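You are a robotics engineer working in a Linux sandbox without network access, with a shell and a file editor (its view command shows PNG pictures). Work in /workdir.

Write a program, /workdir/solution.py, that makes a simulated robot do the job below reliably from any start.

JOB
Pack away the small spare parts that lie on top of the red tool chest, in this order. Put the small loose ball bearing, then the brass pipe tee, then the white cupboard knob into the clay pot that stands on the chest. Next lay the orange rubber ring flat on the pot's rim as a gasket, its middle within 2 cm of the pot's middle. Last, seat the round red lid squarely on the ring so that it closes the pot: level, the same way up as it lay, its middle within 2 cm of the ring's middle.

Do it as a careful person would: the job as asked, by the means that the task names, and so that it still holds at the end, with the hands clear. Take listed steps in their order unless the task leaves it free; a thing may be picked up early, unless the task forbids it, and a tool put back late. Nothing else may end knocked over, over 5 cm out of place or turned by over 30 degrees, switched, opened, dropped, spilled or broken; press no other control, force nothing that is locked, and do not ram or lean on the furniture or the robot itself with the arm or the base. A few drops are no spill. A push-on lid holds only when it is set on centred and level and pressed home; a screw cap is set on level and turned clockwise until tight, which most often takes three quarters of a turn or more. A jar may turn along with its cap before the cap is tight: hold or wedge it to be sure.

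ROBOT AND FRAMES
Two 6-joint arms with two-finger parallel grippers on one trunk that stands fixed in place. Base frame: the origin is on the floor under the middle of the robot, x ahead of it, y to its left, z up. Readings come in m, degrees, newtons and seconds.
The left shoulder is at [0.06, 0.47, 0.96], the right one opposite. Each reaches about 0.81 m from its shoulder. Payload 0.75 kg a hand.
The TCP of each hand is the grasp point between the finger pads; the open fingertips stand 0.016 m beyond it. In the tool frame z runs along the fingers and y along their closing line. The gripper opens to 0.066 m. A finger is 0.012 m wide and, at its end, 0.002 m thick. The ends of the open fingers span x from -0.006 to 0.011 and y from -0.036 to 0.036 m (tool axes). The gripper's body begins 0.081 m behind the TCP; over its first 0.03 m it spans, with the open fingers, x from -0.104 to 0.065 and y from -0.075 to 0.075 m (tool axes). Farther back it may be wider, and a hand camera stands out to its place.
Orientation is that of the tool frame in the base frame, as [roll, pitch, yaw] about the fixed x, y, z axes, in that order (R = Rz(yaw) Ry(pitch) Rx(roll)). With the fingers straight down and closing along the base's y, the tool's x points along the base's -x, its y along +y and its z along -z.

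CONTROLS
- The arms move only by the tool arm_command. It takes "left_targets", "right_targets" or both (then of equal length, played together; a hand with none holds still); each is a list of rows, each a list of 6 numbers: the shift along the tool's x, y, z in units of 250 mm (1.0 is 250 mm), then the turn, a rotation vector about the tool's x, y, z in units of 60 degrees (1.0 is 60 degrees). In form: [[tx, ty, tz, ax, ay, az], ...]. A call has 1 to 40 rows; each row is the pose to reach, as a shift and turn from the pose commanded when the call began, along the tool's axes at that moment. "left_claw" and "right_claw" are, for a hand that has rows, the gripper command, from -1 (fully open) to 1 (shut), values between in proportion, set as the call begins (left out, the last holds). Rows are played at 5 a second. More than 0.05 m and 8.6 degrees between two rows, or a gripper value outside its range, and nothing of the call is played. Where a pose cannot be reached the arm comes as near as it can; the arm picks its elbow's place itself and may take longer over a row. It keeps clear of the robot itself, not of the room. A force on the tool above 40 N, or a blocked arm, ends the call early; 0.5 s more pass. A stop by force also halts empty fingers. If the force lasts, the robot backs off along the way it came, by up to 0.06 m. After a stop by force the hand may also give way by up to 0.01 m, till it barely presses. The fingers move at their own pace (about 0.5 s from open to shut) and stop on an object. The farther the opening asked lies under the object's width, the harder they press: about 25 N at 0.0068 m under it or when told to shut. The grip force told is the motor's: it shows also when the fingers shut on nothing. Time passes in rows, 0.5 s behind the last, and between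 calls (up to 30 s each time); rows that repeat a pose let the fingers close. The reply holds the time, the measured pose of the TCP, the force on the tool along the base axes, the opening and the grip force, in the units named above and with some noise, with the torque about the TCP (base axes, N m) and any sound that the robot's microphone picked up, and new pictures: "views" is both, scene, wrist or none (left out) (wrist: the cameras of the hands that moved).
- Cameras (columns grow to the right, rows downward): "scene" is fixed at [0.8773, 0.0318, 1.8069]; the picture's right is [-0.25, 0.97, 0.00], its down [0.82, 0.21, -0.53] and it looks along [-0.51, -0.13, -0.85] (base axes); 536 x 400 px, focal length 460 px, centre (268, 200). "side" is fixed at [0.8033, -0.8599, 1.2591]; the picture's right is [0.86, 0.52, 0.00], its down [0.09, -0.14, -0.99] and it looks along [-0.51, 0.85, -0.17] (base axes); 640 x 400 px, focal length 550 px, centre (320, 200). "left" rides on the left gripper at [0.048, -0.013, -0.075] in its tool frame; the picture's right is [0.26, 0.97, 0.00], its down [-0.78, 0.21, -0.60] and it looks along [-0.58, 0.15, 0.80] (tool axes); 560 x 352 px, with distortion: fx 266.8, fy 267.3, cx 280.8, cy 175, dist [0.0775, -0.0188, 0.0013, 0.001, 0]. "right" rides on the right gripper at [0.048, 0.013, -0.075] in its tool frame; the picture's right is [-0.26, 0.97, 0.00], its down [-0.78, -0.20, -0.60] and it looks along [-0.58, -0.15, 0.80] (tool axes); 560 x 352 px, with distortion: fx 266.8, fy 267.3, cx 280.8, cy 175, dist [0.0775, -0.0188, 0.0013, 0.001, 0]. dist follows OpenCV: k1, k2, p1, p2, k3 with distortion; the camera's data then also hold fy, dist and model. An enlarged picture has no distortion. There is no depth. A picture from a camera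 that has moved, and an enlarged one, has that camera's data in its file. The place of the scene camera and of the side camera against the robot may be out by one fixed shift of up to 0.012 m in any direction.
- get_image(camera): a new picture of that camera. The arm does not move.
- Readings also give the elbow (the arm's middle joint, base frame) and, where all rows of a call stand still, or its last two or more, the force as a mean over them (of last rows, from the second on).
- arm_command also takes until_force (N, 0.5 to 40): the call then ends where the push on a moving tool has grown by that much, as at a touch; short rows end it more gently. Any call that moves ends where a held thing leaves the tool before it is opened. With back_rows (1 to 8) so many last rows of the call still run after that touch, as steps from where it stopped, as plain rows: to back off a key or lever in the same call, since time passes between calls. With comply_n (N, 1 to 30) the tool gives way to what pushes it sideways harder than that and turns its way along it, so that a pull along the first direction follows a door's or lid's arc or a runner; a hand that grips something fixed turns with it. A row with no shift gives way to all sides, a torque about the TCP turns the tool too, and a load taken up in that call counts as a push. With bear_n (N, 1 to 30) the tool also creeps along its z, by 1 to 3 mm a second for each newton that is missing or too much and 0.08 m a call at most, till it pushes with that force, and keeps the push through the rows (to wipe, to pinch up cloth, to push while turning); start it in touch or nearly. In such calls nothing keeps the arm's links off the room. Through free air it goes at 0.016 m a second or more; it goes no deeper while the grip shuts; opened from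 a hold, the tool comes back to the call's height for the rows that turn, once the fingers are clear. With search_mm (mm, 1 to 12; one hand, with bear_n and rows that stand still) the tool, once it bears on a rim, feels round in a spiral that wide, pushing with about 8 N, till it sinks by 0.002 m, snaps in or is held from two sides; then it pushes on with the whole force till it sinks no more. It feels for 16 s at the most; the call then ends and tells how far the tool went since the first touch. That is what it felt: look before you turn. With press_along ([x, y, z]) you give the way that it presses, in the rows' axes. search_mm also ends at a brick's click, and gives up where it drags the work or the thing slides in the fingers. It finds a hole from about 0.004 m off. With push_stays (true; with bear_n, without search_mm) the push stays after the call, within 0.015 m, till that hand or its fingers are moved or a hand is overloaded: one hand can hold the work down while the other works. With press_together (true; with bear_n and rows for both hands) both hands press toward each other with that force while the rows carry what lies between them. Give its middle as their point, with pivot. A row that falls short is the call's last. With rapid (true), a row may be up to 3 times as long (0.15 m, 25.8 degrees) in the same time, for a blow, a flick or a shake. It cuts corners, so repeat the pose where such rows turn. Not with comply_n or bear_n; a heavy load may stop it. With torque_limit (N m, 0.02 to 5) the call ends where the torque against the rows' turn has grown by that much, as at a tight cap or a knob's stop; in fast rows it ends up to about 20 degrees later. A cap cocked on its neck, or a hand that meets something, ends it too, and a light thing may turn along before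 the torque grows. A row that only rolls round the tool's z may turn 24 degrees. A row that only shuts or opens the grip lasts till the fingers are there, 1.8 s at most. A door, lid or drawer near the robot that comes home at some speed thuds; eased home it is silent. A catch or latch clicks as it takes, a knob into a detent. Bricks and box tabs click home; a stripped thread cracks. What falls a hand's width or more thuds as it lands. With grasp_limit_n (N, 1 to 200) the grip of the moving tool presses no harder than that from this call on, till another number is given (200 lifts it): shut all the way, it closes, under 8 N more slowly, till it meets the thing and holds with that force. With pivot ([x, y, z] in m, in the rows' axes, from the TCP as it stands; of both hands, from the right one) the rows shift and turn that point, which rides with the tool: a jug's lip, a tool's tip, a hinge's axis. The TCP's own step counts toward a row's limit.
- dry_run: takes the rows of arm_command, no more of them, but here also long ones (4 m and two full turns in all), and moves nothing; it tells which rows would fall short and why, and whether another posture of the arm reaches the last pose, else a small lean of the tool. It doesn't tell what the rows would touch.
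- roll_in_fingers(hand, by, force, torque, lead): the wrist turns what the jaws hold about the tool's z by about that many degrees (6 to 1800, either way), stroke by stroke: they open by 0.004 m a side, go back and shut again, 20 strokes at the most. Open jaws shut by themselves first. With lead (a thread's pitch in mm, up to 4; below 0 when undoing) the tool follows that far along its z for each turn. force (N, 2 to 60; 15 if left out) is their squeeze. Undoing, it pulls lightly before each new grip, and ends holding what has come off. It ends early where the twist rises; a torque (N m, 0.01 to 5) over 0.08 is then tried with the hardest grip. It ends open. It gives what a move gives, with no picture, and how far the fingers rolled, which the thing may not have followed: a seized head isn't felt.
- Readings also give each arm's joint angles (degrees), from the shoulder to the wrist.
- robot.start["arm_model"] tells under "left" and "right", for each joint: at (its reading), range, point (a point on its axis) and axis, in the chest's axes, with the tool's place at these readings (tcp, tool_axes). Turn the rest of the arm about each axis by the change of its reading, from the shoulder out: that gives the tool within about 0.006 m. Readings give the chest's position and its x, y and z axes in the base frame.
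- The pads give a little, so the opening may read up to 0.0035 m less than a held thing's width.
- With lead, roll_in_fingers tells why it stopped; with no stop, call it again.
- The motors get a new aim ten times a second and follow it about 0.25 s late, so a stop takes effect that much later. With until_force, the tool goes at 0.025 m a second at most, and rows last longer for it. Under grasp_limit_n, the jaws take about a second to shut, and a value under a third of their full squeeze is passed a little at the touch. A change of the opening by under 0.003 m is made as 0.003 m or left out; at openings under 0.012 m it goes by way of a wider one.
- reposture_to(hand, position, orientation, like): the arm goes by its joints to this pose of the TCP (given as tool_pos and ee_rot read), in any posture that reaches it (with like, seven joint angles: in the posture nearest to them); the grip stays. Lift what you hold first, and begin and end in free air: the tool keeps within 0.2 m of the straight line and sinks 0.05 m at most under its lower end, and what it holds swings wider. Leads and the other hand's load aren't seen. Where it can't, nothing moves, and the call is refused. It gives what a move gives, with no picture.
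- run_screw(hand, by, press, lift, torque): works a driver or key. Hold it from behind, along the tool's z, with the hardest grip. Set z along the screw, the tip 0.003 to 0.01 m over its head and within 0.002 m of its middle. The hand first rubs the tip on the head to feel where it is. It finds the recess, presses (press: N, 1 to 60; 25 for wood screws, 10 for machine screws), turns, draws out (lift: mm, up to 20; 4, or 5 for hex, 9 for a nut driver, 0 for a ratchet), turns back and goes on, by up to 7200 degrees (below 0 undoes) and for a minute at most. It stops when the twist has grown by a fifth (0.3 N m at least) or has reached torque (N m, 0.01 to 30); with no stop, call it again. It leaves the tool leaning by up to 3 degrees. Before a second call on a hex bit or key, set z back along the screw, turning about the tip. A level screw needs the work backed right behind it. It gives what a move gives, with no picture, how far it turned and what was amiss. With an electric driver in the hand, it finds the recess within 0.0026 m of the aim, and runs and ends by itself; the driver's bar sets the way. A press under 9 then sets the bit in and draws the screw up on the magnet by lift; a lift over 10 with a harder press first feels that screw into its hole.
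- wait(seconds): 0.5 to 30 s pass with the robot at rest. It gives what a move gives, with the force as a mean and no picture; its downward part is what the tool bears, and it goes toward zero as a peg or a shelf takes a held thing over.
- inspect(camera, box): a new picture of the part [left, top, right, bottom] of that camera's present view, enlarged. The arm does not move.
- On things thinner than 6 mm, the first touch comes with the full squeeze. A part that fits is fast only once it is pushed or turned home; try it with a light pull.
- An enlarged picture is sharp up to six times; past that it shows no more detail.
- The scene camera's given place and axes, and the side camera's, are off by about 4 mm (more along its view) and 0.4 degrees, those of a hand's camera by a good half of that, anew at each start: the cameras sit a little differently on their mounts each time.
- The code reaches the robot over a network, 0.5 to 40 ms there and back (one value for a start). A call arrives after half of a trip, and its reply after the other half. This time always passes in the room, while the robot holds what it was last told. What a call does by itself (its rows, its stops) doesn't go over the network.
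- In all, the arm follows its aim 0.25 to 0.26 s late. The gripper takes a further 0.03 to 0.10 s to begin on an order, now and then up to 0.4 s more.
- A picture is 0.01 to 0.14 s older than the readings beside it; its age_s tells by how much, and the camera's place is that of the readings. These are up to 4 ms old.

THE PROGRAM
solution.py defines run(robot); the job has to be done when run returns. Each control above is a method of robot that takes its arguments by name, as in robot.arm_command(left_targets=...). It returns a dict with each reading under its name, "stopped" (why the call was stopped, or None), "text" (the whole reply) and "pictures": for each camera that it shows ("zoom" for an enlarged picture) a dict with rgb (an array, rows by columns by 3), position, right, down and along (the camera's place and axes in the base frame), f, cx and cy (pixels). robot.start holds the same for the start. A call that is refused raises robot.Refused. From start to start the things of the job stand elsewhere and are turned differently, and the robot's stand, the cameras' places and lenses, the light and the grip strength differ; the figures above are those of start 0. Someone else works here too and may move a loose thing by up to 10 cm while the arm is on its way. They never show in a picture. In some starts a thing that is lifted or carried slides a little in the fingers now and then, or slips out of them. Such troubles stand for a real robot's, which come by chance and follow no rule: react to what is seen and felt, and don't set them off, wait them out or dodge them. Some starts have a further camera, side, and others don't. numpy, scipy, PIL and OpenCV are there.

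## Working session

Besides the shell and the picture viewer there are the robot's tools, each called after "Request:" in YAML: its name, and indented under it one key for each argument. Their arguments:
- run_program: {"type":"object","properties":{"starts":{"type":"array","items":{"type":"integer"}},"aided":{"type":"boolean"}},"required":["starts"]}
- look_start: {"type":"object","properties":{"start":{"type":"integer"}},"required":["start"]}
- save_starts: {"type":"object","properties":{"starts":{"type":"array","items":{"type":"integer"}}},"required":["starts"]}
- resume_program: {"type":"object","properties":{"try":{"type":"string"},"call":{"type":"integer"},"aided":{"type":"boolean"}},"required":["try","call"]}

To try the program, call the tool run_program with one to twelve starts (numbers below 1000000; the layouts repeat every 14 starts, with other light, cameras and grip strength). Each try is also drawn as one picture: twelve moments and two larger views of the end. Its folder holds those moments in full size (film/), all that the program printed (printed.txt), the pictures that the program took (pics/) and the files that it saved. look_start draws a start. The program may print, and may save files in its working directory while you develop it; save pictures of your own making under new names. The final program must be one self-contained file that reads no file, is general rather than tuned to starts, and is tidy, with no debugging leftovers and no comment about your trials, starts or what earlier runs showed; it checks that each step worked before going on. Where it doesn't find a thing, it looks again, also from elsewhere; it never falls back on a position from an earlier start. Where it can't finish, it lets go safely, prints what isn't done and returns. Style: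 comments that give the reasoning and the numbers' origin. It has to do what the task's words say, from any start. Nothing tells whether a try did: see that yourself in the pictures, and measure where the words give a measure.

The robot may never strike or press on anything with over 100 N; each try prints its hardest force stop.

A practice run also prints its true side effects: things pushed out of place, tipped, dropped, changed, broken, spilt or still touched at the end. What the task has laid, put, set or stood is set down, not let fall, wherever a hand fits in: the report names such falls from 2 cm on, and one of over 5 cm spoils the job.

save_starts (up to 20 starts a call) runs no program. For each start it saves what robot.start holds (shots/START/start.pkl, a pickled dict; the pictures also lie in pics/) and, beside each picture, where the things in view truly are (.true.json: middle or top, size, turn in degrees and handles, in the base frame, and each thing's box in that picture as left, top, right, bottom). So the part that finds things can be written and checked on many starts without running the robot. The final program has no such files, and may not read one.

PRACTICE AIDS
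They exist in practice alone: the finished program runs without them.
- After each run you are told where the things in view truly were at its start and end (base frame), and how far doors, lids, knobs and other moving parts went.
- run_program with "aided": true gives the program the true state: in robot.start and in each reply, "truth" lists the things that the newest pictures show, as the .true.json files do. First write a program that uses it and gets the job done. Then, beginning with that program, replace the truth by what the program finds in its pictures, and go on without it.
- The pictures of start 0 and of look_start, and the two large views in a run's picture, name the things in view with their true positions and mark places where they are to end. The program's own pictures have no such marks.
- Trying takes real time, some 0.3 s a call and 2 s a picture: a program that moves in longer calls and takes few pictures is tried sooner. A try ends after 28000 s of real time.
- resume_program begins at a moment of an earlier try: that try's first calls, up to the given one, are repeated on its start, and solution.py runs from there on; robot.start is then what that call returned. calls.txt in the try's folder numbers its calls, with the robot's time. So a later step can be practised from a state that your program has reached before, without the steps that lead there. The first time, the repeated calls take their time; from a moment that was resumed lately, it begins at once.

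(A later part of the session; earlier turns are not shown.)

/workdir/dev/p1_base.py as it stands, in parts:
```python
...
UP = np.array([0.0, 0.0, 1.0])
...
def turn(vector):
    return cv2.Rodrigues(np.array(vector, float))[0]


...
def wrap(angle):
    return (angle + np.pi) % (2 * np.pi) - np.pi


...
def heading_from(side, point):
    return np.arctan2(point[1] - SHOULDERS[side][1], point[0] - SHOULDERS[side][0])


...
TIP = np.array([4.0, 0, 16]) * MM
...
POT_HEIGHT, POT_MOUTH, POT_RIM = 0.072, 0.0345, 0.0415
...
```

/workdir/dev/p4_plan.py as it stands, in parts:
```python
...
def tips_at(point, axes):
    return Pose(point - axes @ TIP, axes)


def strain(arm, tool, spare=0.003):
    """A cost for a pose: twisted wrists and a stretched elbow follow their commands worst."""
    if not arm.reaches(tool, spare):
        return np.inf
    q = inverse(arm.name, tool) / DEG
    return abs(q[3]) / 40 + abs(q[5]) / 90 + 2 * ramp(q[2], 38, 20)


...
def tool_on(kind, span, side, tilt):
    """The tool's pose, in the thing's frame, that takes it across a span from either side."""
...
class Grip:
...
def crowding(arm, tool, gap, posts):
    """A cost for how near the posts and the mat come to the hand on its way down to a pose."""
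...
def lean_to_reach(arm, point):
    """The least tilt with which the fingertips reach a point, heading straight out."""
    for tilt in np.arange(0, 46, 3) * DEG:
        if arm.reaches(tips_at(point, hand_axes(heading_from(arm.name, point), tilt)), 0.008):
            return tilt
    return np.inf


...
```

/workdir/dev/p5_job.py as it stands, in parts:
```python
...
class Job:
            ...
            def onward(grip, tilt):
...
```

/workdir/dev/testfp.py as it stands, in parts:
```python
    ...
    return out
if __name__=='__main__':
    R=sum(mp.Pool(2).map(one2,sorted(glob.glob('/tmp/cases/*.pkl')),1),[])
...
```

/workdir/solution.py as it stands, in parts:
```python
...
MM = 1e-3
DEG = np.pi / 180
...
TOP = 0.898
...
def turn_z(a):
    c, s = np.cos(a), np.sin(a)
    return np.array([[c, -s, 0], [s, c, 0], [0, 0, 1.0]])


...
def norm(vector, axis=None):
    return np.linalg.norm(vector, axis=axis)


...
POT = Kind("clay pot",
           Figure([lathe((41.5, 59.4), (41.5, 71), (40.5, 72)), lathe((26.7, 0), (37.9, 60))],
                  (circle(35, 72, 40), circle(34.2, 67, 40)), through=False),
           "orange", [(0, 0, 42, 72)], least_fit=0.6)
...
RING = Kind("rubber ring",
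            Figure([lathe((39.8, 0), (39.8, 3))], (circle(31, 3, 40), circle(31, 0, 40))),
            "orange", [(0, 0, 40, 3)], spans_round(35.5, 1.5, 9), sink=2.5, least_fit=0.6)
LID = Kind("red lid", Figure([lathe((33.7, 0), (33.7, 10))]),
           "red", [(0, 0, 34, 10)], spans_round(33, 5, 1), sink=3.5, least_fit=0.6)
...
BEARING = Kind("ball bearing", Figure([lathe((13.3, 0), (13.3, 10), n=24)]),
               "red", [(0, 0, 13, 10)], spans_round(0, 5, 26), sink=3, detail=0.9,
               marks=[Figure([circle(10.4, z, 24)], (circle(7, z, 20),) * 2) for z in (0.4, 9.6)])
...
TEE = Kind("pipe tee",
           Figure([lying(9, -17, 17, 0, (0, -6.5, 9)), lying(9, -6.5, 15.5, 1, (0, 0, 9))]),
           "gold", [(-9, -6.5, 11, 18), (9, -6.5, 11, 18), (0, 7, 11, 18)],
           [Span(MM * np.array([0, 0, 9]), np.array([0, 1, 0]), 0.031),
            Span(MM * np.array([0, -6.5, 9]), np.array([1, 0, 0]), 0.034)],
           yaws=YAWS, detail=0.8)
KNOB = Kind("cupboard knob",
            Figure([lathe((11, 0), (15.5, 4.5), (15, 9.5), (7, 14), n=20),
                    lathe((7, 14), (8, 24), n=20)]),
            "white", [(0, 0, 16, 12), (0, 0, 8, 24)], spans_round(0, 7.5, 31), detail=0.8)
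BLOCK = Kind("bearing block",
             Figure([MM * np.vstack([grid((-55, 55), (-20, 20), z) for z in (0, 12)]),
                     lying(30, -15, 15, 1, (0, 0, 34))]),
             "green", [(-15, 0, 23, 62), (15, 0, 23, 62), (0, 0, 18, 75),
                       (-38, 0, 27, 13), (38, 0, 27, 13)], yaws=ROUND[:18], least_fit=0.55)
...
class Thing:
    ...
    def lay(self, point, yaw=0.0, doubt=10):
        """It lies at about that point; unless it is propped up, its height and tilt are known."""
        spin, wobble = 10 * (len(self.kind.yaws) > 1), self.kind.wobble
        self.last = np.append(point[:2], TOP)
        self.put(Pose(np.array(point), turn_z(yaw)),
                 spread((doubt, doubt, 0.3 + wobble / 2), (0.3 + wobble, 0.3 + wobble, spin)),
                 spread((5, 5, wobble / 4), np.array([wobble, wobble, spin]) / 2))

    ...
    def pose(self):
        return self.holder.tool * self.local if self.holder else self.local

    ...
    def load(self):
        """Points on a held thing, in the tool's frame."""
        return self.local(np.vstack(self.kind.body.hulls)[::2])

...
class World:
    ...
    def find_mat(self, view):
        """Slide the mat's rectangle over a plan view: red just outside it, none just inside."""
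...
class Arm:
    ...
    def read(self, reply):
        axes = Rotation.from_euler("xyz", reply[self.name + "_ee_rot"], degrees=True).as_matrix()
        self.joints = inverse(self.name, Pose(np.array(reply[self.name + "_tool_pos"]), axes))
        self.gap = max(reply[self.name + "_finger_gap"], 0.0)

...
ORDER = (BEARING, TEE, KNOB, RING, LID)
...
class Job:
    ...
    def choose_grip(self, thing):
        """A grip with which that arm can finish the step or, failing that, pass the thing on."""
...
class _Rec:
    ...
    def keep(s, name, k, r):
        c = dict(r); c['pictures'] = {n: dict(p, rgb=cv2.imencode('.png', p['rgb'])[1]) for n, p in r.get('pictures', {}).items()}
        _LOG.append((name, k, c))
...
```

```bash
cd /workdir; cat dev/p2_vision.py | tail -n +381; cat dev/build.sh dev/p9_log.py dev/p8_drop.py dev/p7_peep.py dev/sub.py
```

```text
        self.belief = Belief()
        self.arms = []
        self.things = {kind: Thing(kind, self.belief)
                       for kind in (POT, RING, BLOCK, LID, BEARING, TEE, KNOB)}
        self.mat, self.edges = None, []
        # Blur and bloom make bright things look some tenths of a pixel larger.
        self.bloom = self.belief.add([0.0])

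    def placed(self):
        return [thing for thing in self.things.values() if thing.rest is not None]

    def lens(self, view, x=None):
        return Lens(view.source.camera(view, self.belief.mean if x is None else x)[0], view.picture)

    def mat_mask(self, lens, margin):
        """The mat in a picture, grown by margin. It is drawn in tiles for the lens's distortion."""
        mask = np.zeros(lens.size[::-1], np.uint8)
        xs, ys = (np.linspace(-1, 1, 9) * (size / 2 + margin) for size in MAT_SIZE)
        for i in range(8):
            for j in range(8):
                tile = self.mat(grid(xs[i:i + 2], ys[j:j + 2], 0))
                if lens.depth(tile).min() > 0.01:
                    fill(mask, lens.project(tile))
        return mask

    def robot_mask(self, view, lens, x):
        """What the robot hides in a view."""
        mask = np.zeros(lens.size[::-1], np.uint8)
        for arm in self.arms:
            tool = arm.true_tool(view.joints[arm], x)[0]
            hulls = [tool(hull) for hull in finger_hulls(view.gaps[arm])]
            if arm is not view.source:
                joints = forward(arm.name, view.joints[arm])[2]
                cube = 0.035 * np.vstack([grid((-1, 1), (-1, 1), z) for z in (-1, 1)])
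                hulls += [tool(np.vstack([BODY_SKIN, BODY_SKIN - 0.06 * UP]))]
                hulls += [np.vstack([cube + a, cube + b]) for a, b in
                          ((joints[1], joints[2]), (joints[2], joints[3]),
                           (joints[3], tool(-0.12 * UP)))]
                hulls = [hull for hull in hulls if lens.depth(hull).min() > 0.05]
            for hull in hulls:
                fill(mask, lens.project(hull))
        return grown(mask, 3)

    def layers(self, view, x, things, hidden):
        """The things in view from near to far, each with what hides it."""
        pose, camera_twists = view.source.camera(view, x)
        lens = Lens(pose, view.picture)
        placed = [(thing, *thing.place(view, x)) for thing in things]

        def distance(entry):
            thing, pose, _ = entry
            if thing.holder or not thing.kind.posts:
                return -np.inf if thing.holder else np.inf
            # What lies on the pot hides the pot, and the lid the ring, from wherever above.
            return norm((pose.p - lens.pose.p)[:2]) - 10 * max(pose.p[2] - TOP - 0.02, 0)

        for thing, pose, twists in sorted(placed, key=distance):
            hulls = thing.kind.body.hulls
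            if hulls and not thing.holder:
                points = pose(np.vstack(hulls))
                if lens.depth(points).min() < 0.02 or not lens.shows(lens.project(points)).any():
                    continue
            yield thing, pose, twists - camera_twists, lens, hidden
            if hulls:
                hidden = hidden | grown(silhouette(thing.kind.body, pose, lens), 1)

    def discernible(self, thing, lens):
        """Against the pot, ring and lid show only from above and with 1 px to the mm; under the
        lid the ring is lost."""
        at, lid = thing.pose.p, self.things[LID]
        if not thing.on_pot:
            return lens.detail(at) > thing.kind.detail
        covered = thing is not lid and lid.rest is not None and norm(lid.pose.p - at) < 0.025
        steep = (lens.pose.p - at)[2] > np.sin(25 * DEG) * norm(lens.pose.p - at)
        return lens.detail(at) > 1 and steep and not covered

    def matches(self, view, x, things, hidden, span):
        result, pot = [], self.things[POT]
        for thing, pose, twists, lens, hidden in self.layers(view, x, things, hidden):
            if not self.discernible(thing, lens):
                continue
            backdrop = []
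            if thing is self.things[RING] and pot in things and (
                    pose.p[2] > TOP + 0.05 or thing.kind is not RING):
                backdrop = [pot.place(view, x)[0](hull) for hull in POT.body.hulls]
            points, normals = thing.outline(pose, lens, backdrop)
            pixels = lens.project(points) + x[self.bloom] * normals
            free = lens.shows(pixels)
            for side in (-1.5, 1.5):
                probe = np.round(pixels + side * normals).astype(int)[free]
                free[free] = hidden[probe[:, 1], probe[:, 0]] == 0
            if free.sum() < 4:
                continue
            points, normals, pixels = points[free], normals[free], pixels[free]
            offsets, found = find_steps(view, thing.kind, hidden, pixels, normals, span)
            nudged = lens.project(points + 0.1 * MM * np.eye(3)[:, None]) - lens.project(points)
            slope = np.sum(nudged * normals, 2).T / (0.1 * MM)
            jacobian = np.hstack([slope, np.cross(points, slope)]) @ twists.T
            jacobian[:, self.bloom] = 1
            # Neighbouring points err together: a pixel of blur and 0.8 mm of shape each.
            sigma = np.hypot(1.2, 0.8 * lens.detail(points))
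            result.append(Match(thing, pixels, jacobian, offsets, found, sigma, free.mean()))
        return result

    def solve(self, matches, x, cov, span):
        """One robust Gauss-Newton step from x; gives the new mean and covariance."""
        if not matches:
            return self.belief.mean.copy(), cov
        jacobian = np.vstack([m.jacobian for m in matches])
        offsets, found, sigma = (np.concatenate([getattr(m, key) for m in matches])
                                 for key in ("offsets", "found", "sigma"))
        step = np.zeros(len(x))
        for scale in (span / 2, span / 4, span / 6):
            miss = (offsets - jacobian @ step) / np.maximum(scale, 0.45 * sigma)
            weights = found / (1 + miss ** 2) / sigma ** 2
            system = np.eye(len(x)) + cov @ (jacobian.T * weights) @ jacobian
            step = np.linalg.solve(
                system, cov @ (jacobian.T @ (weights * offsets)) + self.belief.mean - x)
        after = np.linalg.solve(system, cov)
        return x + step, (after + after.T) / 2

    def converge(self, view, things, hidden, cov):
        """Pull the outlines onto the picture: to the edges nearby or, if those don't fit all
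        things, from afar and from several guesses."""
        mean = self.belief.mean
        first = self.matches(view, mean, things, hidden, 3)
        if not first:
            return mean, []
        doubt = max(np.median(np.sum((m.jacobian @ cov) * m.jacobian, 1)) for m in first) ** 0.5
        wide = [s for s in (24, 24, 16, 11, 7) if s < 3 * doubt]
        root = np.linalg.cholesky(cov + 1e-10 * np.eye(len(mean)))
        guesses = mean + np.random.default_rng(0).standard_normal((6, len(mean))) @ root.T
        best = (-1, None, None)
        for trial, x in enumerate([mean, mean, *guesses]):
            for span in wide * bool(trial) + [5, 4, 3]:
                x = self.solve(self.matches(view, x, things, hidden, span), x, cov, span)[0]
            matches = self.matches(view, x, things, hidden, 3)
            hits = sum(m.hits for m in matches)
            if hits > best[0]:
                best = (hits, x, matches)
            if not wide or all(m.quality > 0.8 for m in matches) or trial and (
                    doubt < 4 or hits > 0.8 * sum(len(m.offsets) for m in matches)):
                break
        return best[1:]

    def track(self, view):
        """Learn from a view. Gives the things seen in their places, with the quality of their
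        fit, and those missing from their places."""
        belief = self.belief
        belief.fade(self.bloom, 0, np.array([[0.4 ** 2]]))
        things = self.placed() + self.edges
        lens = self.lens(view)
        hidden = self.robot_mask(view, lens, belief.mean)
        view.balance(self.mat_mask(lens, -0.02) & ~hidden)

        loose = belief.cov.copy()
        for thing in things:
            loose[thing.block, thing.block] += thing.slack
        x, matches = self.converge(view, things, hidden, loose)

        coloured = {}
        for thing, pose, _, lens, over in self.layers(view, x, self.placed(), hidden):
            area = silhouette(thing.kind.figure(pose, lens.pose.p), pose, lens) & ~over
            if area.sum() > 25:
                coloured[thing] = view.colour(thing.kind.colour)[area > 0].mean()
        seen = {m.thing: m.quality for m in matches if m.confirms(coloured.get(m.thing, 0))}
        missing = {m.thing for m in matches if m.thing not in seen
                   and m.visible > 0.4 and coloured.get(m.thing, 1) < 0.2}

        # A thing gets only as much of its slack as it has really moved, so that things at
        # rest go on serving as landmarks.
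        cov = belief.cov.copy()
        for thing in seen:
            moved = (x - belief.mean)[thing.block]
            share = moved @ np.linalg.pinv(thing.slack) @ moved
            cov[thing.block, thing.block] += min(0.002 + 0.5 * share, 1) * thing.slack
        present = [thing for thing in things if thing not in missing]
        for span in (4, 3, 3):
            matches = [m for m in self.matches(view, x, present, hidden, span) if m.thing in seen]
            x, after = self.solve(matches, x, cov, span)
        belief.mean, belief.cov = x, after
        return seen, missing

    def find_mat(self, view):
        """Slide the mat's rectangle over a plan view: red just outside it, none just inside."""
        step = 0.003
        xs, ys = np.arange(0.1, 1.0, step), np.arange(-0.8, 0.8, step)
        cells = np.stack(np.broadcast_arrays(xs[:, None], ys[None, :], TOP), -1)
        redness = np.float32(ramp(view.relief("red") / (view.rgb.mean(2) + 30), 0.3, 0.9))
        plan = cv2.remap(redness, self.lens(view).project(cells).astype(np.float32), None,
                         cv2.INTER_LINEAR)
        half = np.round((MAT_SIZE / 2 + 0.05) / step)
        offsets = step * np.stack(np.mgrid[-half[0]:half[0] + 1, -half[1]:half[1] + 1], -1)
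        best = (0, None, None)
        for yaw in np.arange(-6, 6.1, 1.5) * DEG:
            beyond = np.max(np.abs(offsets @ turn_z(yaw)[:2, :2]) - MAT_SIZE / 2, -1)
            border, inner = (beyond > 0) & (beyond < BORDER), (beyond < 0) & (beyond > -2 * BORDER)
            template = np.float32(border / border.sum() - 1.5 * inner / inner.sum())
            _, score, _, (j, i) = cv2.minMaxLoc(cv2.matchTemplate(plan, template, cv2.TM_CCORR))
            if score > best[0]:
                best = (score, cells[i + int(half[0]), j + int(half[1])], yaw)
        if best[0] < 0.12:
            return False
        self.mat = Pose(best[1], turn_z(best[2]))
        for k in range(4):
            axes = turn_z(k * np.pi / 2)
            side = Pose(axes[:, 1] * MAT_SIZE[1 - k % 2] / 2, axes)
            self.edges.append(MatEdge(self.belief, self.mat * side, MAT_SIZE[k % 2]))
        return True

    def candidates(self, view, thing, kind):
        """Places on the mat where a view shows that colour in that shape: (score, point, yaw)."""
        lens, x = self.lens(view), self.belief.mean
        hidden = self.robot_mask(view, lens, x)
        usable = 1 - hidden
        view.balance(self.mat_mask(lens, -0.02) & usable)
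        others = [other for other in self.placed() if other is not thing]
        for other, pose, *_ in self.layers(view, x, others, hidden):
            usable &= ~grown(silhouette(other.kind.body, pose, lens), 2)
        pad = 160
        known = np.pad(np.float32(usable), pad)
        colour = np.pad(view.colour(kind.colour), pad) * known

        # Perspective changes little over 4 cm, so one template serves each such cell.
        cell = 0.04
        spots = self.mat(grid(*(np.arange(-s / 2 + 0.01, s / 2 + 0.01, cell) for s in MAT_SIZE), 0))
        corners = grid(*[(-0.55 * cell, 0.55 * cell)] * 2, 0)
        found = []
        for spot in spots[(lens.depth(spots) > 0.07) & (lens.detail(spots) > 1.05 * kind.detail)]:
            at = lens.project(spot)
            moves = lens.project(spot + corners) - at
            for yaw in kind.yaws:
                pose = Pose(spot, turn_z(yaw))
                figure = kind.figure(pose, lens.pose.p)
                pixels = lens.project(pose(np.vstack(figure.hulls)))
                band = 2 + max(2, int(2 * lens.detail(spot)))
                low = np.floor(pixels.min(0)).astype(int) - band - 1
                high = np.ceil(pixels.max(0)).astype(int) + band + 2
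                first = low + np.floor(moves.min(0)).astype(int) + pad
                last = high + np.ceil(moves.max(0)).astype(int) + pad
                if first.min() < 0 or np.any(last > lens.size + 2 * pad):
                    break
                window = np.s_[first[1]:last[1], first[0]:last[0]]
                if colour[window].sum() < 0.02 * np.prod(high - low):
                    break
                patch = Lens(lens.pose, view.picture)
                patch.centre, patch.size = lens.centre - low, high - low
                inner = silhouette(figure, pose, patch)
                shares = []
                # Colours bleed by 2 px, so the band that should be free of them begins there.
                for zone in (inner, grown(inner, band) - grown(inner, 2)):
                    hit, shown = (cv2.matchTemplate(image[window], np.float32(zone), cv2.TM_CCORR)
                                  for image in (colour, known))
                    shares.append(hit / np.maximum(shown, 0.6 * zone.sum() + 1))
                _, score, _, where = cv2.minMaxLoc(shares[0] - 0.7 * shares[1])
                if score > 0.35:
                    point = lens.on_level(at + first - pad + where - low, spot)
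                    if np.all(np.abs(self.mat.inverse()(point)[:2]) < MAT_SIZE / 2 + 0.005):
                        found.append((score, point, yaw))
        best = []
        for entry in sorted(found, key=lambda entry: -entry[0]):
            if all(norm(entry[1] - other[1]) > 0.025 or abs(wrap(entry[2] - other[2])) > 50 * DEG
                   for other in best):
                best.append(entry)
        return best[:4]

    def find(self, view, thing):
        """Search a view for a thing on the mat; one that has been lost may have toppled."""
        groups = [thing.postures[:1], thing.postures[1:] if thing.last is not None else []]

        def places():
            for kinds in groups:
                found = [(score, kind, point, yaw) for kind in kinds
                         for score, point, yaw in self.candidates(view, thing, kind)]
                yield from (place[1:] for place in sorted(found, key=lambda place: -place[0])[:6])

        return self.try_places(view, thing, places())

    def try_places(self, view, thing, places):
        """Of some (kind, point, yaw), settle on that whose outline fits best, if any fits."""
        belief = self.belief
        mean, cov = belief.mean, belief.cov
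        best = (0, thing.kind, None, thing.last, mean, cov)
        for thing.kind, point, yaw in places:
            belief.mean, belief.cov = mean.copy(), cov.copy()
            thing.lay(point, yaw)
            quality = self.track(view)[0].get(thing, 0)
            # From some sides two postures look alike; the usual one is then the likelier.
            score = quality - 0.09 * (thing.kind is not thing.postures[0])
            if quality > thing.kind.least_fit and score > best[0]:
                best = (score, thing.kind, thing.rest, thing.last, belief.mean, belief.cov)
                if score > 0.92:
                    break
        _, thing.kind, thing.rest, thing.last, belief.mean, belief.cov = best
        return thing.rest is not None

    def shows_in_pot(self, view, kind):
        """Whether a view from above shows the part that goes in last. The bearing alone draws
        fine bright lines on the smooth clay; the tee is yellower than both, the knob paler."""
        lens, pot = self.lens(view), self.things[POT].pose
        mouth = (silhouette(Figure([circle(32, 72)]), pot, lens)
                 > self.robot_mask(view, lens, self.belief.mean))
        hue, sat, _ = cv2.split(cv2.cvtColor(view.smooth, cv2.COLOR_RGB2HSV))
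        hue = (hue + 90) % 360 - 90
        clay_hue, clay_sat = np.median(hue[mouth]), np.median(sat[mouth])
        lines = cv2.morphologyEx(view.smooth[..., 1], cv2.MORPH_TOPHAT, np.ones((13, 13), np.uint8))
        # The least areas (mm2) lie between what each part shows and what those under it can.
        sign, least = {BEARING: (lines > 12, 40),
                       TEE: ((hue > clay_hue + 6) & (sat > clay_sat), 50),
                       KNOB: (sat < 0.55 * clay_sat, 420)}[kind]
        heap = silhouette(Figure([lathe((23.5, 5), (29, 40))]), pot, lens) > 0
        return np.sum(sign & mouth & heap) > least * lens.detail(pot.p + 0.015 * UP) ** 2

    def fit_fingers(self, view):
        """Learn how a hand's camera sits on its mount from the fingers before a bright floor."""
        arm = view.source
        wedges = Figure(finger_hulls(view.gaps[arm])[:2])
        fingers = Thing(Kind("fingers", wedges, "dark", []), self.belief)
        fingers.put(BASE, np.zeros((6, 6)), np.zeros((6, 6)), arm)
        self.belief.fade(self.bloom, 0, np.array([[0.3 ** 2]]))
        # Only the wedges' outer two thirds stand clear of the blocks behind them.
        lens = self.lens(view)
        shown = np.zeros(lens.size[::-1], np.uint8)
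        for wedge in wedges.hulls:
            fill(shown, lens.project(arm.tool(np.vstack(
                [wedge[:4], wedge[:4] + 0.5 * (wedge[4:] - wedge[:4])]))))
        hidden = 1 - grown(shown, 30)
        x, matches = self.converge(view, [fingers], hidden, self.belief.cov)
        if not matches or matches[0].quality < 0.7:
            return False
        matches[0].sigma = np.full(len(matches[0].sigma), 1.0)
        self.belief.mean, self.belief.cov = self.solve(matches, x, self.belief.cov, 3)
        return True
#!/bin/sh
cd /workdir
cat dev/p1_base.py dev/p2_vision.py dev/p3_arm.py dev/p4_plan.py dev/p5_job.py > solution.py
[ "$1" = peep ] && cat dev/p7_peep.py >> solution.py
[ "$1" = drop ] && cat dev/p8_drop.py >> solution.py
[ "$1" = final ] || cat dev/p9_log.py >> solution.py
python3 -m py_compile solution.py


# ---- development only
import pickle as _pk, time as _time, traceback as _tb
_LOG = []
_NAMES = {'clay pot':POT,'bearing block':BLOCK,'rubber jar ring':RING,'spare jar lid':LID,'cupboard knob':KNOB,'pipe tee':TEE,'ball bearing':BEARING}
class _Rec:
    def __init__(s, rb):
        s.rb = rb; s.start = rb.start; s.Refused = rb.Refused; s.keep('start', {}, rb.start)
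    def keep(s, name, k, r):
        c = dict(r); c['pictures'] = {n: dict(p, rgb=cv2.imencode('.png', p['rgb'])[1]) for n, p in r.get('pictures', {}).items()}
        _LOG.append((name, k, c))
    def __getattr__(s, name):
        def call(**k):
            try: r = getattr(s.rb, name)(**k)
            except s.Refused as e:
                _LOG.append((name, k, str(e))); raise
            s.keep(name, k, r); return r
        return call
_run = run
def run(robot):
    t0 = _time.time()
    try: _run(_Rec(robot))
    except Exception: print(_tb.format_exc()[-700:])
    finally:
        _pk.dump(_LOG, open('log.pkl', 'wb')); print('calls', len(_LOG), 'real', round(_time.time() - t0), 'cpu', round(_time.process_time()))


# test of the recovery: lets things fall on purpose
_follow, _DROPS = Arm.follow, {}
def _drop(arm, path, gap=None, look=False, *a, **k):
    import sys
    thing = next((t for t in arm.world.things.values() if t.holder is arm), None)
    if thing and sys._getframe(1).f_code.co_name == 'cruise' and len(path) > 4 and not _DROPS.get(thing):
        _DROPS[thing] = 1
        rng = np.random.default_rng(int(abs(arm.robot.start['left_tool_pos'][0]) * 1e4) + len(_DROPS))
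        n = int(rng.integers(1, len(path) - 1))
        _follow(arm, path[:n])
        z = thing.pose.p[2] - TOP
        try: _follow(arm, path[n:n + 2], thing.width + .012)
        except Slip: pass
        raise Slip(f'test drop from {z * 1e3:.0f}')
    return _follow(arm, path, gap, look, *a, **k)
Arm.follow = _drop


# test of the recovery: lets the ring fall against another thing
ORDER = (RING,)
_carry, _DROPS = Job.carry, []
def _prop(job, thing, plan, check):
    if not _DROPS:
        _DROPS.append(1)
        arm = thing.holder
        rng = np.random.default_rng(int(abs(arm.robot.start['right_tool_pos'][0]) * 1e4 + abs(arm.robot.start['left_tool_pos'][0]) * 1e5))
        other, d = (job.lid, rng.uniform(.035, .06)) if rng.random() < .3 else (job.pot, rng.uniform(.035, .06))
        way = thing.pose.p - other.pose.p; way[2] = 0
        spot = other.pose.p + d * way / norm(way)
        job.travel(arm, job.raised(arm, plan_level(arm, thing.local, spot + .012 * UP, 0.002)[1]))
        try: arm.set_gap(thing.width + .012)
        except Slip: pass
        raise Slip(f'test drop at {other.kind.name} {d * 1e3:.0f}')
    return _carry(job, thing, plan, check)
Job.carry = _prop
def sub(p,*pairs):
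    p='/workdir/dev/'+p; s=open(p).read()
    for a,b in zip(pairs[::2],pairs[1::2]):
        assert s.count(a)==1,(p,a,s.count(a)); s=s.replace(a,b)
    open(p,'w').write(s)
```

```bash
cd /workdir; cat dev/cases.py | head -60; cat dev/replay.py; ls runs | tail -30; grep -n "def raised" -A22 /tmp/dev_ctx4/p5_job.py
```

```text
"""cases.py RUN: the first tracking of each view of this try, as plain data in /tmp/cases/RUN.pkl"""
import sys,io,contextlib,pickle,os
run=sys.argv[1]; hi=sys.argv[2] if len(sys.argv)>2 else '9999'; os.makedirs('/tmp/cases',exist_ok=True)
src=open('dev/replay.py').read().replace('try: run(rb)','''
OUT={}
def track2(w,v,*a,**k):
    res=_track(w,v,*a,**k); lens=w.lens(v); x=w.belief.mean
    OUT.setdefault(rb.i,dict(run=D[5:],i=rb.i,src=v.source.name,pic=dict(v.picture,rgb=cv2.imencode('.png',v.picture['rgb'])[1]),cam=(lens.pose.p,lens.pose.R),hid=cv2.imencode('.png',w.robot_mask(v,lens,x))[1],truth=rb.r.get('truth'),mat=(w.mat.p,w.mat.R),
        things={SHORT[k]:(t.pose.p,t.pose.R,t.holder is not None,t in res[0]) for k,t in w.things.items() if t.rest is not None}))
    return res
World.track=track2
try: run(rb)''')
sys.argv=['r',run,'0',hi,'-q']; g={}
with contextlib.redirect_stdout(io.StringIO()): exec(src,g)
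pickle.dump(list(g['OUT'].values()),open(f'/tmp/cases/{run}.pkl','wb')); print(run,len(g['OUT']))
"""replay.py RUN [first last] [-q] [-cur]: replays a try offline; overlays of the calls first..last go to /tmp/a.png"""
import os; os.environ["OMP_NUM_THREADS"]=os.environ["OPENBLAS_NUM_THREADS"]="1"
import sys,pickle,glob,traceback
sys.path.insert(0,'dev')
from mont import mont
args=[a for a in sys.argv[1:] if not a.startswith('-')]; flags=[a for a in sys.argv[1:] if a.startswith('-')]
D=glob.glob(f'runs/{args[0]}')[0]; lo,hi=(int(args[1]),int(args[2])) if len(args)>2 else (0,9999)
src=open('solution.py' if '-cur' in flags else D+'/solution.py').read().split('# ---- development only')[0]
exec(compile(src,'sol','exec'))
NAMES={'clay pot':POT,'bearing block':BLOCK,'rubber jar ring':RING,'spare jar lid':LID,'cupboard knob':KNOB,'pipe tee':TEE,'ball bearing':BEARING}
SHORT={POT:'pot',BLOCK:'blk',RING:'ring',LID:'lid',KNOB:'knob',TEE:'tee',BEARING:'brg'}
L=pickle.load(open(D+'/log.pkl','rb'))
def dec(r):
    r=dict(r); r['pictures']={n:dict(p,rgb=cv2.imdecode(p['rgb'],1)) for n,p in r['pictures'].items()}; return r
class End(BaseException): pass
class RB:
    class Refused(Exception): pass
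    def __init__(s): s.start=dec(L[0][2]); s.i=0; s.r=s.start
    def __getattr__(s,name):
        def call(**k):
            s.i+=1
            if s.i>=len(L) or s.i>hi: raise End
            n,k0,r=L[s.i]
            if n!=name: print('DIVERGED',s.i,n,name); raise End
            if isinstance(r,str): raise s.Refused(r)
            s.r=dec(r); return s.r
        return call
rb=RB(); ims=[]; labs=[]
def say(*a):
    if lo<=rb.i<=hi and '-q' not in flags: print(*a)
def overlay(w,v):
    im=v.picture['rgb'][...,::-1].copy(); x=w.belief.mean; lens=w.lens(v); hid=w.robot_mask(v,lens,x)
    if '-raw' in flags: return im
    cv2.drawContours(im,cv2.findContours(hid,0,1)[0],-1,(255,0,0),1)
    for m in w.matches(v,x,w.placed()+w.edges,hid,3):
        for u,d,f,s in zip(m.pixels,m.offsets,m.found,m.sigma): cv2.circle(im,tuple(np.int32(u*16)),10,(0,255,0) if f and abs(d)<.8*s else (255,0,255),-1,cv2.LINE_AA,4)
    return im
f1=lambda v:'('+' '.join(f'{x:.1f}' for x in v)+')'
def rel(w):
    T={NAMES[t['name']]:t for t in rb.r.get('truth',[]) if t['name'] in NAMES}; out=[]
    for k,t in w.things.items():
        if t.rest is not None and (t.holder or t.pose.p[2]>TOP+.03):
            out.append(f"{SHORT[k]}@{f1((t.pose.p-w.things[POT].pose.p)*1e3) if w.things[POT].rest is not None else ''}t{np.degrees(np.arccos(min(1,t.pose.R[2,2]))):.0f}")
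            if k in T and POT in T: out[-1]+=' true'+f1((np.array(T[k]['centre'])-[*T[POT]['centre'][:2],TOP])*1e3)+f"t{T[k]['tilt']}"
    return ' '.join(out)
_track=World.track
CASES=[]
def track(w,v,*a,**k):
    if '-dump' in flags:
        import copy
        arms=[(x,x.robot) for x in w.arms]
        for x,_ in arms: x.robot=None
        v._reliefs={}; v._colours={}; rgb=v.rgb; v.rgb=None
        CASES.append((D,rb.i,copy.deepcopy((w,v),{id(k):k for k in SHORT}),rb.r.get('truth'))); v.rgb=rgb
        for x,r in arms: x.robot=r
    res=_track(w,v,*a,**k); seen,missing=res
    if lo<=rb.i<=hi:
        x=w.belief.mean; ms=w.matches(v,x,w.placed(),w.robot_mask(v,w.lens(v),x),3)
        say(f'  {rb.i} view',v.source.name,' '.join(f"{SHORT.get(m.thing.kind,'?')}{'+' if m.thing in seen else '-' if m.thing in missing else '?'}{m.quality:.2f}" for m in ms),rel(w))
        if labs and labs[-1]==rb.i: ims.pop(); labs.pop()
        ims.append(overlay(w,v)); labs.append(rb.i)
    return res
World.track=track
_send=Arm.send
def send(a,aims,gap=None,look=False,*aa,**k):
    v=_send(a,aims,gap,look,*aa,**k); t=a.tool; tip=t(TIP)
    near=min(a.world.placed(),key=lambda h:norm(h.pose.p[:2]-tip[:2])+9*(h.holder is not None),default=None)
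    say(rb.i,a.name,len(aims),'rows tip',f1((tip-[0,0,TOP])*1e3),f"tilt {np.degrees(np.arccos(-t.R[2,2])):.0f} gap {a.gap*1e3:.1f}",'F',rb.r[a.name+'_wrist_force'],f"{SHORT.get(near.kind)}{f1((tip-near.pose.p)[:2]*1e3)}" if near else '',(a.stopped or '')[:70])
    return v
Arm.send=send
_follow0=Arm.follow
def follow(a,path,*aa,**k):
    v=_follow0(a,path,*aa,**k); say('     miss',f1((a.tool(TIP)-a.tool_at(path[-1])(TIP))*1e3)); return v
if '_DROPS' not in globals(): Arm.follow=follow
exec("\n".join(l for l in open(D+"/solution.py") if l.startswith("ORDER=")))
try: run(rb)
except End: pass
except Exception: traceback.print_exc(limit=-3)
if ims:
    sc=1.0 if len(ims)<=9 else .7
    mont(ims[:20],3 if len(ims)<=9 else 4,'/tmp/a.png',sc,labs)
012_start48
012_start49
012_start50
012_start51
012_start52
012_start53
012_start54
012_start55
013_start56
013_start57
013_start58
013_start59
013_start60
013_start61
013_start62
013_start63
013_start64
013_start65
014_start100
014_start101
014_start102
014_start103
014_start104
014_start105
014_start106
014_start107
014_start108
014_start109
014_start110
014_start111
164:    def raised(self, arm, pose):
165-        """The pose drawn back along the fingers until the hand can travel from there."""
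166-        distance = 0.0
167-        for _ in range(6):
168-            distance += max(self.too_low_by(arm, drawn_back(arm, pose, distance)), 0)
169-        return drawn_back(arm, pose, distance)
170-
171-    def rise(self, arm, look=False):
172-        """Straight up for the first 12 mm, then back along the fingers."""
173-        if self.too_low_by(arm, arm.tool) < 0.012:
174-            return None
175-        if arm.reaches(arm.tool.shifted(0.012 * UP), spare=-0.004):
176-            arm.line(arm.tool.shifted(0.012 * UP), SLOW)
177-        return arm.line(self.raised(arm, arm.tool), BRISK, look=look)
178-
179-    def cruise(self, arm, goal, gap=None, look=False):
180-        """Go by the joints, which never leaves the reach, at the height that each place asks."""
181-        self.rise(arm)
182-        end, laden = arm.joints_for(goal), bool(self.held_by(arm))
183-        rows = int(max(norm(goal.p - arm.tool.p) / (0.02 if laden else 0.03),
184-                       np.abs(end - arm.joints).max() / (6 * DEG))) + 2
185-        path = []
186-        for part in 0.5 - 0.5 * np.cos(np.linspace(0, np.pi, rows + 1)[1:-1]):
```

```bash
cd /workdir; cat runs/014_start107/printed.txt | head -40; cat dev/slips.py; cat dev/truth.py
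```

```text
pipe tee: it lies otherwise than the grip was planned for
pipe tee: it has slipped out of the fingers
pipe tee: no arm can get at it
pipe tee: no arm can get at it
pipe tee: no arm can get at it
pipe tee: no arm can get at it
pipe tee: no arm can get at it
pipe tee: no arm can get at it
pipe tee: no arm can get at it
pipe tee: no arm can get at it
pipe tee: no arm can get at it
pipe tee: no arm can get at it
Stopping: the pipe tee could not be put in its place.
Not in place: pipe tee, cupboard knob, rubber ring, red lid
calls 67 real 296 cpu 29
"""slips.py RUN...: calls with a stop or a sound, with the calls before"""
import pickle,glob,sys,numpy as np
for p in sys.argv[1:]:
  for f in sorted(glob.glob(f'runs/{p}/log.pkl')):
    L=pickle.load(open(f,'rb'))
    for i,(n,k,r) in enumerate(L):
        if isinstance(r,str): print(f[5:-8],i,'REFUSED',r[:150]); continue
        if r.get('stopped') or r.get('heard'):
            side='left' if 'left_targets' in k else 'right'
            j=i
            while j>0 and not (isinstance(L[j][2],dict) and L[j][1].get(side+'_claw',0)==1): j-=1
            print(f[5:-8],i,side,(r.get('stopped') or '')[:62].replace('stopped in ',''),r.get('heard',''),f"of {len(k.get(side+'_targets',[]))} rows; shut at {j}, {r['time_s']-L[j][2]['time_s']:.1f}s ago, gap {L[j][2][side+'_finger_gap']} F {L[j][2][side+'_gripper_force']}; z {r[side+'_tool_pos'][2]-.914:.3f}")
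"""truth.py RUN name [first last]: how a thing's true pose changed"""
import pickle,glob,sys
L=pickle.load(open(glob.glob(f'runs/{sys.argv[1]}')[0]+'/log.pkl','rb')); lo,hi=map(int,sys.argv[3:5]) if len(sys.argv)>3 else (0,9999); last=None; out=[]
for i,(n,k,r) in enumerate(L):
    if isinstance(r,dict) and lo<=i<=hi:
        for t in r.get('truth',[]):
            if sys.argv[2] in t['name']:
                s=f"({t['centre'][0]*1e3:.0f} {t['centre'][1]*1e3:.0f} {t['centre'][2]*1e3-898:.0f}) y{t['yaw']:.0f} t{t['tilt']}"
                if s!=last: out.append(f'{i}:{s}')
                last=s
print(' | '.join(out))
```

```bash
cd /workdir; cat > dev/testnear.py <<'E'
"""coverage of grips beside the pot"""
import os; os.environ["OMP_NUM_THREADS"]=os.environ["OPENBLAS_NUM_THREADS"]="1"
import sys,glob,json,pickle,time
exec(open('solution.py').read().split('# ---- development only')[0])
NAMES={'clay pot':POT,'bearing block':BLOCK,'rubber jar ring':RING,'spare jar lid':LID,'cupboard knob':KNOB,'pipe tee':TEE,'ball bearing':BEARING}
def mkjob(s):
    L=pickle.load(open(f'runs/{s}/log.pkl','rb')); st=dict(L[0][2]); st['pictures']={n:dict(p,rgb=cv2.imdecode(p['rgb'],1)) for n,p in st['pictures'].items()}
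    class RB: start=st
    job=Job(RB); job.world.find_mat(job.overview)
    for t in st['truth']:
        if t['name'] in NAMES: job.things[NAMES[t['name']]].lay(np.array([*t['centre'][:2],TOP]),t['yaw']*DEG)
    job.peer=lambda p:None
    return job
if __name__=='__main__':
    jobs=[mkjob(f'014_start{i}') for i in range(100,112)]
    rng=np.random.default_rng(1); N=int(sys.argv[1])
    for kind,dists in ((BEARING,(42,48,54,60,70)),(TEE,(48,54,60,66,75)),(KNOB,(46,52,58,66)),(RING,(68,75,85)),(LID,(63,70,80))):
        if len(sys.argv)>2 and not any(a in kind.name for a in sys.argv[2:]): continue
        out=[]; t0=time.time()
        for d in dists:
            ok=0
            for n in range(N):
                job=jobs[n%12]; th=job.things[kind]; keep={k:(t.rest,t.kind) for k,t in job.things.items()}
                a,yaw=rng.uniform(0,2*np.pi,2); p=job.pot.pose.p+d*MM*turn_z(a)[0]
                for k,t in job.things.items():
                    if k in ORDER and ORDER.index(k)<ORDER.index(kind) or k is not POT and norm(t.pose.p-p)<.065: t.rest=None
                th.lay(p,yaw)
                try: job.choose_grip(th); ok+=1
                except Trouble: pass
                for k,t in job.things.items(): t.rest,t.kind=keep[k]
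            out.append(f'{d}:{ok}/{N}')
        print(kind.name,*out,f'{(time.time()-t0)/N/len(dists):.1f}s')
E
python3 dev/testnear.py 12
```

```text
ball bearing 42:0/12 48:9/12 54:8/12 60:11/12 70:11/12 0.5s
pipe tee 48:2/12 54:7/12 60:6/12 66:10/12 75:8/12 0.2s
cupboard knob 46:7/12 52:7/12 58:9/12 66:9/12 0.4s
rubber ring 68:12/12 75:12/12 85:12/12 0.1s
red lid 63:0/12 70:0/12 80:0/12 0.0s
```

```bash
cd /workdir; cp -r dev /tmp/dev_ctx5; python3 - <<'E'
import sys; sys.path.insert(0,'dev'); from sub import sub
sub('testnear.py',"                th.lay(p,yaw)\n","                th.lay(p,yaw)\n                if kind is LID: job.ring.lay(job.pot.pose.p+POT_HEIGHT*UP)\n",
"if __name__=='__main__':\n","if __name__=='__main__':\n    exec(os.environ.get('X',''))\n")
E
cat > /tmp/v1.py <<'E'
Grip.opening=property(lambda s:s.width+0.008)
E
cat > /tmp/v2.py <<'E'
Grip.opening=property(lambda s:s.width+0.008)
def plan_grip(arms, kind, pose, posts, onward=lambda grip, tilt: 0):
    options = []
    tilts = np.arange(-24 if len(kind.spans) < 3 else 0, 45, 4) * DEG
    for arm, span, side, tilt, cant in product(arms, kind.spans, (-1, 1), tilts, CANTS):
        t=tool_on(kind, span, side, tilt)
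        t=tips_at(t(TIP)+0.35*abs(cant)*span.width*UP, turn(cant*np.cross(span.across,UP))@t.R)
        grip = Grip(arm, t, span.width)
        cost = (abs(tilt)+2*abs(cant)) / (10 * DEG) + strain(arm, pose * grip.local)
        if cost < np.inf:
            options.append((cost, grip, tilt))
    for cost, grip, tilt in sorted(options, key=lambda option: option[0]):
        if crowding(grip.arm, pose * grip.local, grip.opening, posts)<np.inf and onward(grip,tilt)<np.inf: return grip
CANTS=np.array([0,-12,12])*DEG
E
(X="exec(open('/tmp/v1.py').read())" python3 dev/testnear.py 24 bear tee knob > /tmp/o1; python3 dev/testnear.py 24 > /tmp/o0) & X="exec(open('/tmp/v2.py').read())" python3 dev/testnear.py 24 bear tee knob > /tmp/o2; wait; tail /tmp/o0 /tmp/o1 /tmp/o2
```

```text
==> /tmp/o0 <==
ball bearing 42:0/24 48:17/24 54:19/24 60:19/24 70:20/24 0.6s
pipe tee 48:3/24 54:9/24 60:14/24 66:19/24 75:21/24 0.2s
cupboard knob 46:18/24 52:19/24 58:20/24 66:23/24 0.3s
rubber ring 68:24/24 75:24/24 85:23/24 0.1s
red lid 63:24/24 70:24/24 80:23/24 0.1s

==> /tmp/o1 <==
ball bearing 42:0/24 48:15/24 54:19/24 60:19/24 70:21/24 0.6s
pipe tee 48:3/24 54:9/24 60:15/24 66:19/24 75:21/24 0.2s
cupboard knob 46:17/24 52:19/24 58:20/24 66:23/24 0.3s

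==> /tmp/o2 <==
ball bearing 42:0/24 48:18/24 54:19/24 60:19/24 70:22/24 1.5s
pipe tee 48:4/24 54:10/24 60:18/24 66:20/24 75:21/24 0.3s
cupboard knob 46:19/24 52:19/24 58:22/24 66:23/24 0.6s
```

```bash
cd /workdir; python3 - <<'E'
import sys; sys.path.insert(0,'dev'); from sub import sub
sub('testnear.py',"                except Trouble: pass\n","""                except Trouble:
                    arm=min(job.arms,key=job.lean_at_pot)
                    if os.environ.get('V'): print(' ',d,n%12,'pot',job.pot.pose.p[:2].round(2),'rel',round(wrap(a-heading_from(arm.name,job.pot.pose.p))/DEG),'yaw',round(wrap(yaw-a)/DEG),'lean',[round(min(lean_to_reach(A,p),9)/DEG) for A in job.arms],'blk',round(norm(job.things[BLOCK].pose.p-p)*1e3) if job.things[BLOCK].rest else '')
""")
E
V=1 X="exec(open('/tmp/v2.py').read())" python3 dev/testnear.py 24 tee > /tmp/o1 & V=1 X="exec(open('/tmp/v2.py').read())" python3 dev/testnear.py 24 knob > /tmp/o2; wait; grep -v "^  48" /tmp/o1; cat /tmp/o2
```

```text
  54 0 pot [0.5  0.04] rel 97 yaw -118 lean [27, 27] blk 234
  54 2 pot [0.5  0.08] rel 110 yaw -140 lean [21, 33] blk 157
  54 4 pot [ 0.49 -0.06] rel -96 yaw 2 lean [30, 21] blk 307
  54 5 pot [ 0.52 -0.05] rel -87 yaw -146 lean [36, 30] blk 257
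  54 8 pot [ 0.5  -0.01] rel -105 yaw 161 lean [21, 36] blk 265
  54 9 pot [0.43 0.05] rel 126 yaw 153 lean [15, 12] blk 214
  54 11 pot [0.43 0.07] rel 102 yaw 119 lean [9, 21] blk 181
  54 1 pot [0.5  0.05] rel -104 yaw 157 lean [0, 30] blk 296
  54 2 pot [0.5  0.08] rel -76 yaw 88 lean [0, 45] blk 250
  54 3 pot [0.48 0.05] rel -17 yaw 21 lean [6, 42] blk 351
  54 4 pot [ 0.49 -0.06] rel -166 yaw -149 lean [18, 12] blk 306
  54 6 pot [ 0.49 -0.03] rel -106 yaw 83 lean [24, 27] blk 261
  54 8 pot [ 0.5  -0.01] rel 89 yaw -21 lean [24, 6] blk 174
  54 9 pot [0.43 0.05] rel -63 yaw 175 lean [0, 27] blk 319
  54 10 pot [0.39 0.14] rel -172 yaw -141 lean [0, 21] blk 252
  54 11 pot [0.43 0.07] rel 142 yaw 57 lean [6, 12] blk 161
  60 0 pot [0.5  0.04] rel 82 yaw -170 lean [30, 30] blk 246
  60 4 pot [ 0.49 -0.06] rel -112 yaw -169 lean [24, 21] blk 319
  60 6 pot [ 0.49 -0.03] rel -47 yaw 89 lean [39, 27] blk 244
  60 9 pot [0.43 0.05] rel -60 yaw 155 lean [0, 30] blk 326
  60 3 pot [0.48 0.05] rel 84 yaw 34 lean [24, 30] blk 288
  60 6 pot [ 0.49 -0.03] rel -55 yaw -71 lean [36, 27] blk 250
  66 3 pot [0.48 0.05] rel 32 yaw 157 lean [21, 42] blk 342
  66 4 pot [ 0.49 -0.06] rel -38 yaw 172 lean [45, 21] blk 267
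  66 5 pot [ 0.52 -0.05] rel -52 yaw 113 lean [516, 30] blk 234
  66 8 pot [ 0.5  -0.01] rel -40 yaw 103 lean [39, 33] blk 227
  75 1 pot [0.5  0.05] rel 54 yaw 151 lean [30, 42] blk 276
  75 0 pot [0.5  0.04] rel 56 yaw 55 lean [30, 42] blk 276
  75 6 pot [ 0.49 -0.03] rel -29 yaw 46 lean [45, 24] blk 236
pipe tee 48:9/24 54:8/24 60:18/24 66:20/24 75:21/24 0.3s
  46 1 pot [0.5  0.05] rel 96 yaw -70 lean [24, 27] blk 239
  46 8 pot [ 0.5  -0.01] rel 2 yaw 97 lean [36, 21] blk 188
  46 0 pot [0.5  0.04] rel 30 yaw -85 lean [21, 42] blk 290
  46 2 pot [0.5  0.08] rel 99 yaw -69 lean [18, 36] blk 169
  46 6 pot [ 0.49 -0.03] rel -31 yaw 176 lean [39, 21] blk 224
  52 2 pot [0.5  0.08] rel 110 yaw -140 lean [21, 33] blk 158
  52 5 pot [ 0.52 -0.05] rel -87 yaw -146 lean [36, 30] blk 255
  52 0 pot [0.5  0.04] rel 6 yaw -170 lean [15, 45] blk 308
  58 0 pot [0.5  0.04] rel 82 yaw -170 lean [30, 30] blk 246
  58 6 pot [ 0.49 -0.03] rel -47 yaw 89 lean [39, 27] blk 242
  58 6 pot [ 0.49 -0.03] rel -55 yaw -71 lean [36, 27] blk 249
  66 4 pot [ 0.49 -0.06] rel -38 yaw 172 lean [45, 21] blk 267
  66 5 pot [ 0.52 -0.05] rel -52 yaw 113 lean [516, 30] blk 234
  66 8 pot [ 0.5  -0.01] rel -40 yaw 103 lean [39, 33] blk 227
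cupboard knob 46:19/24 52:21/24 58:21/24 66:21/24 0.5s
```

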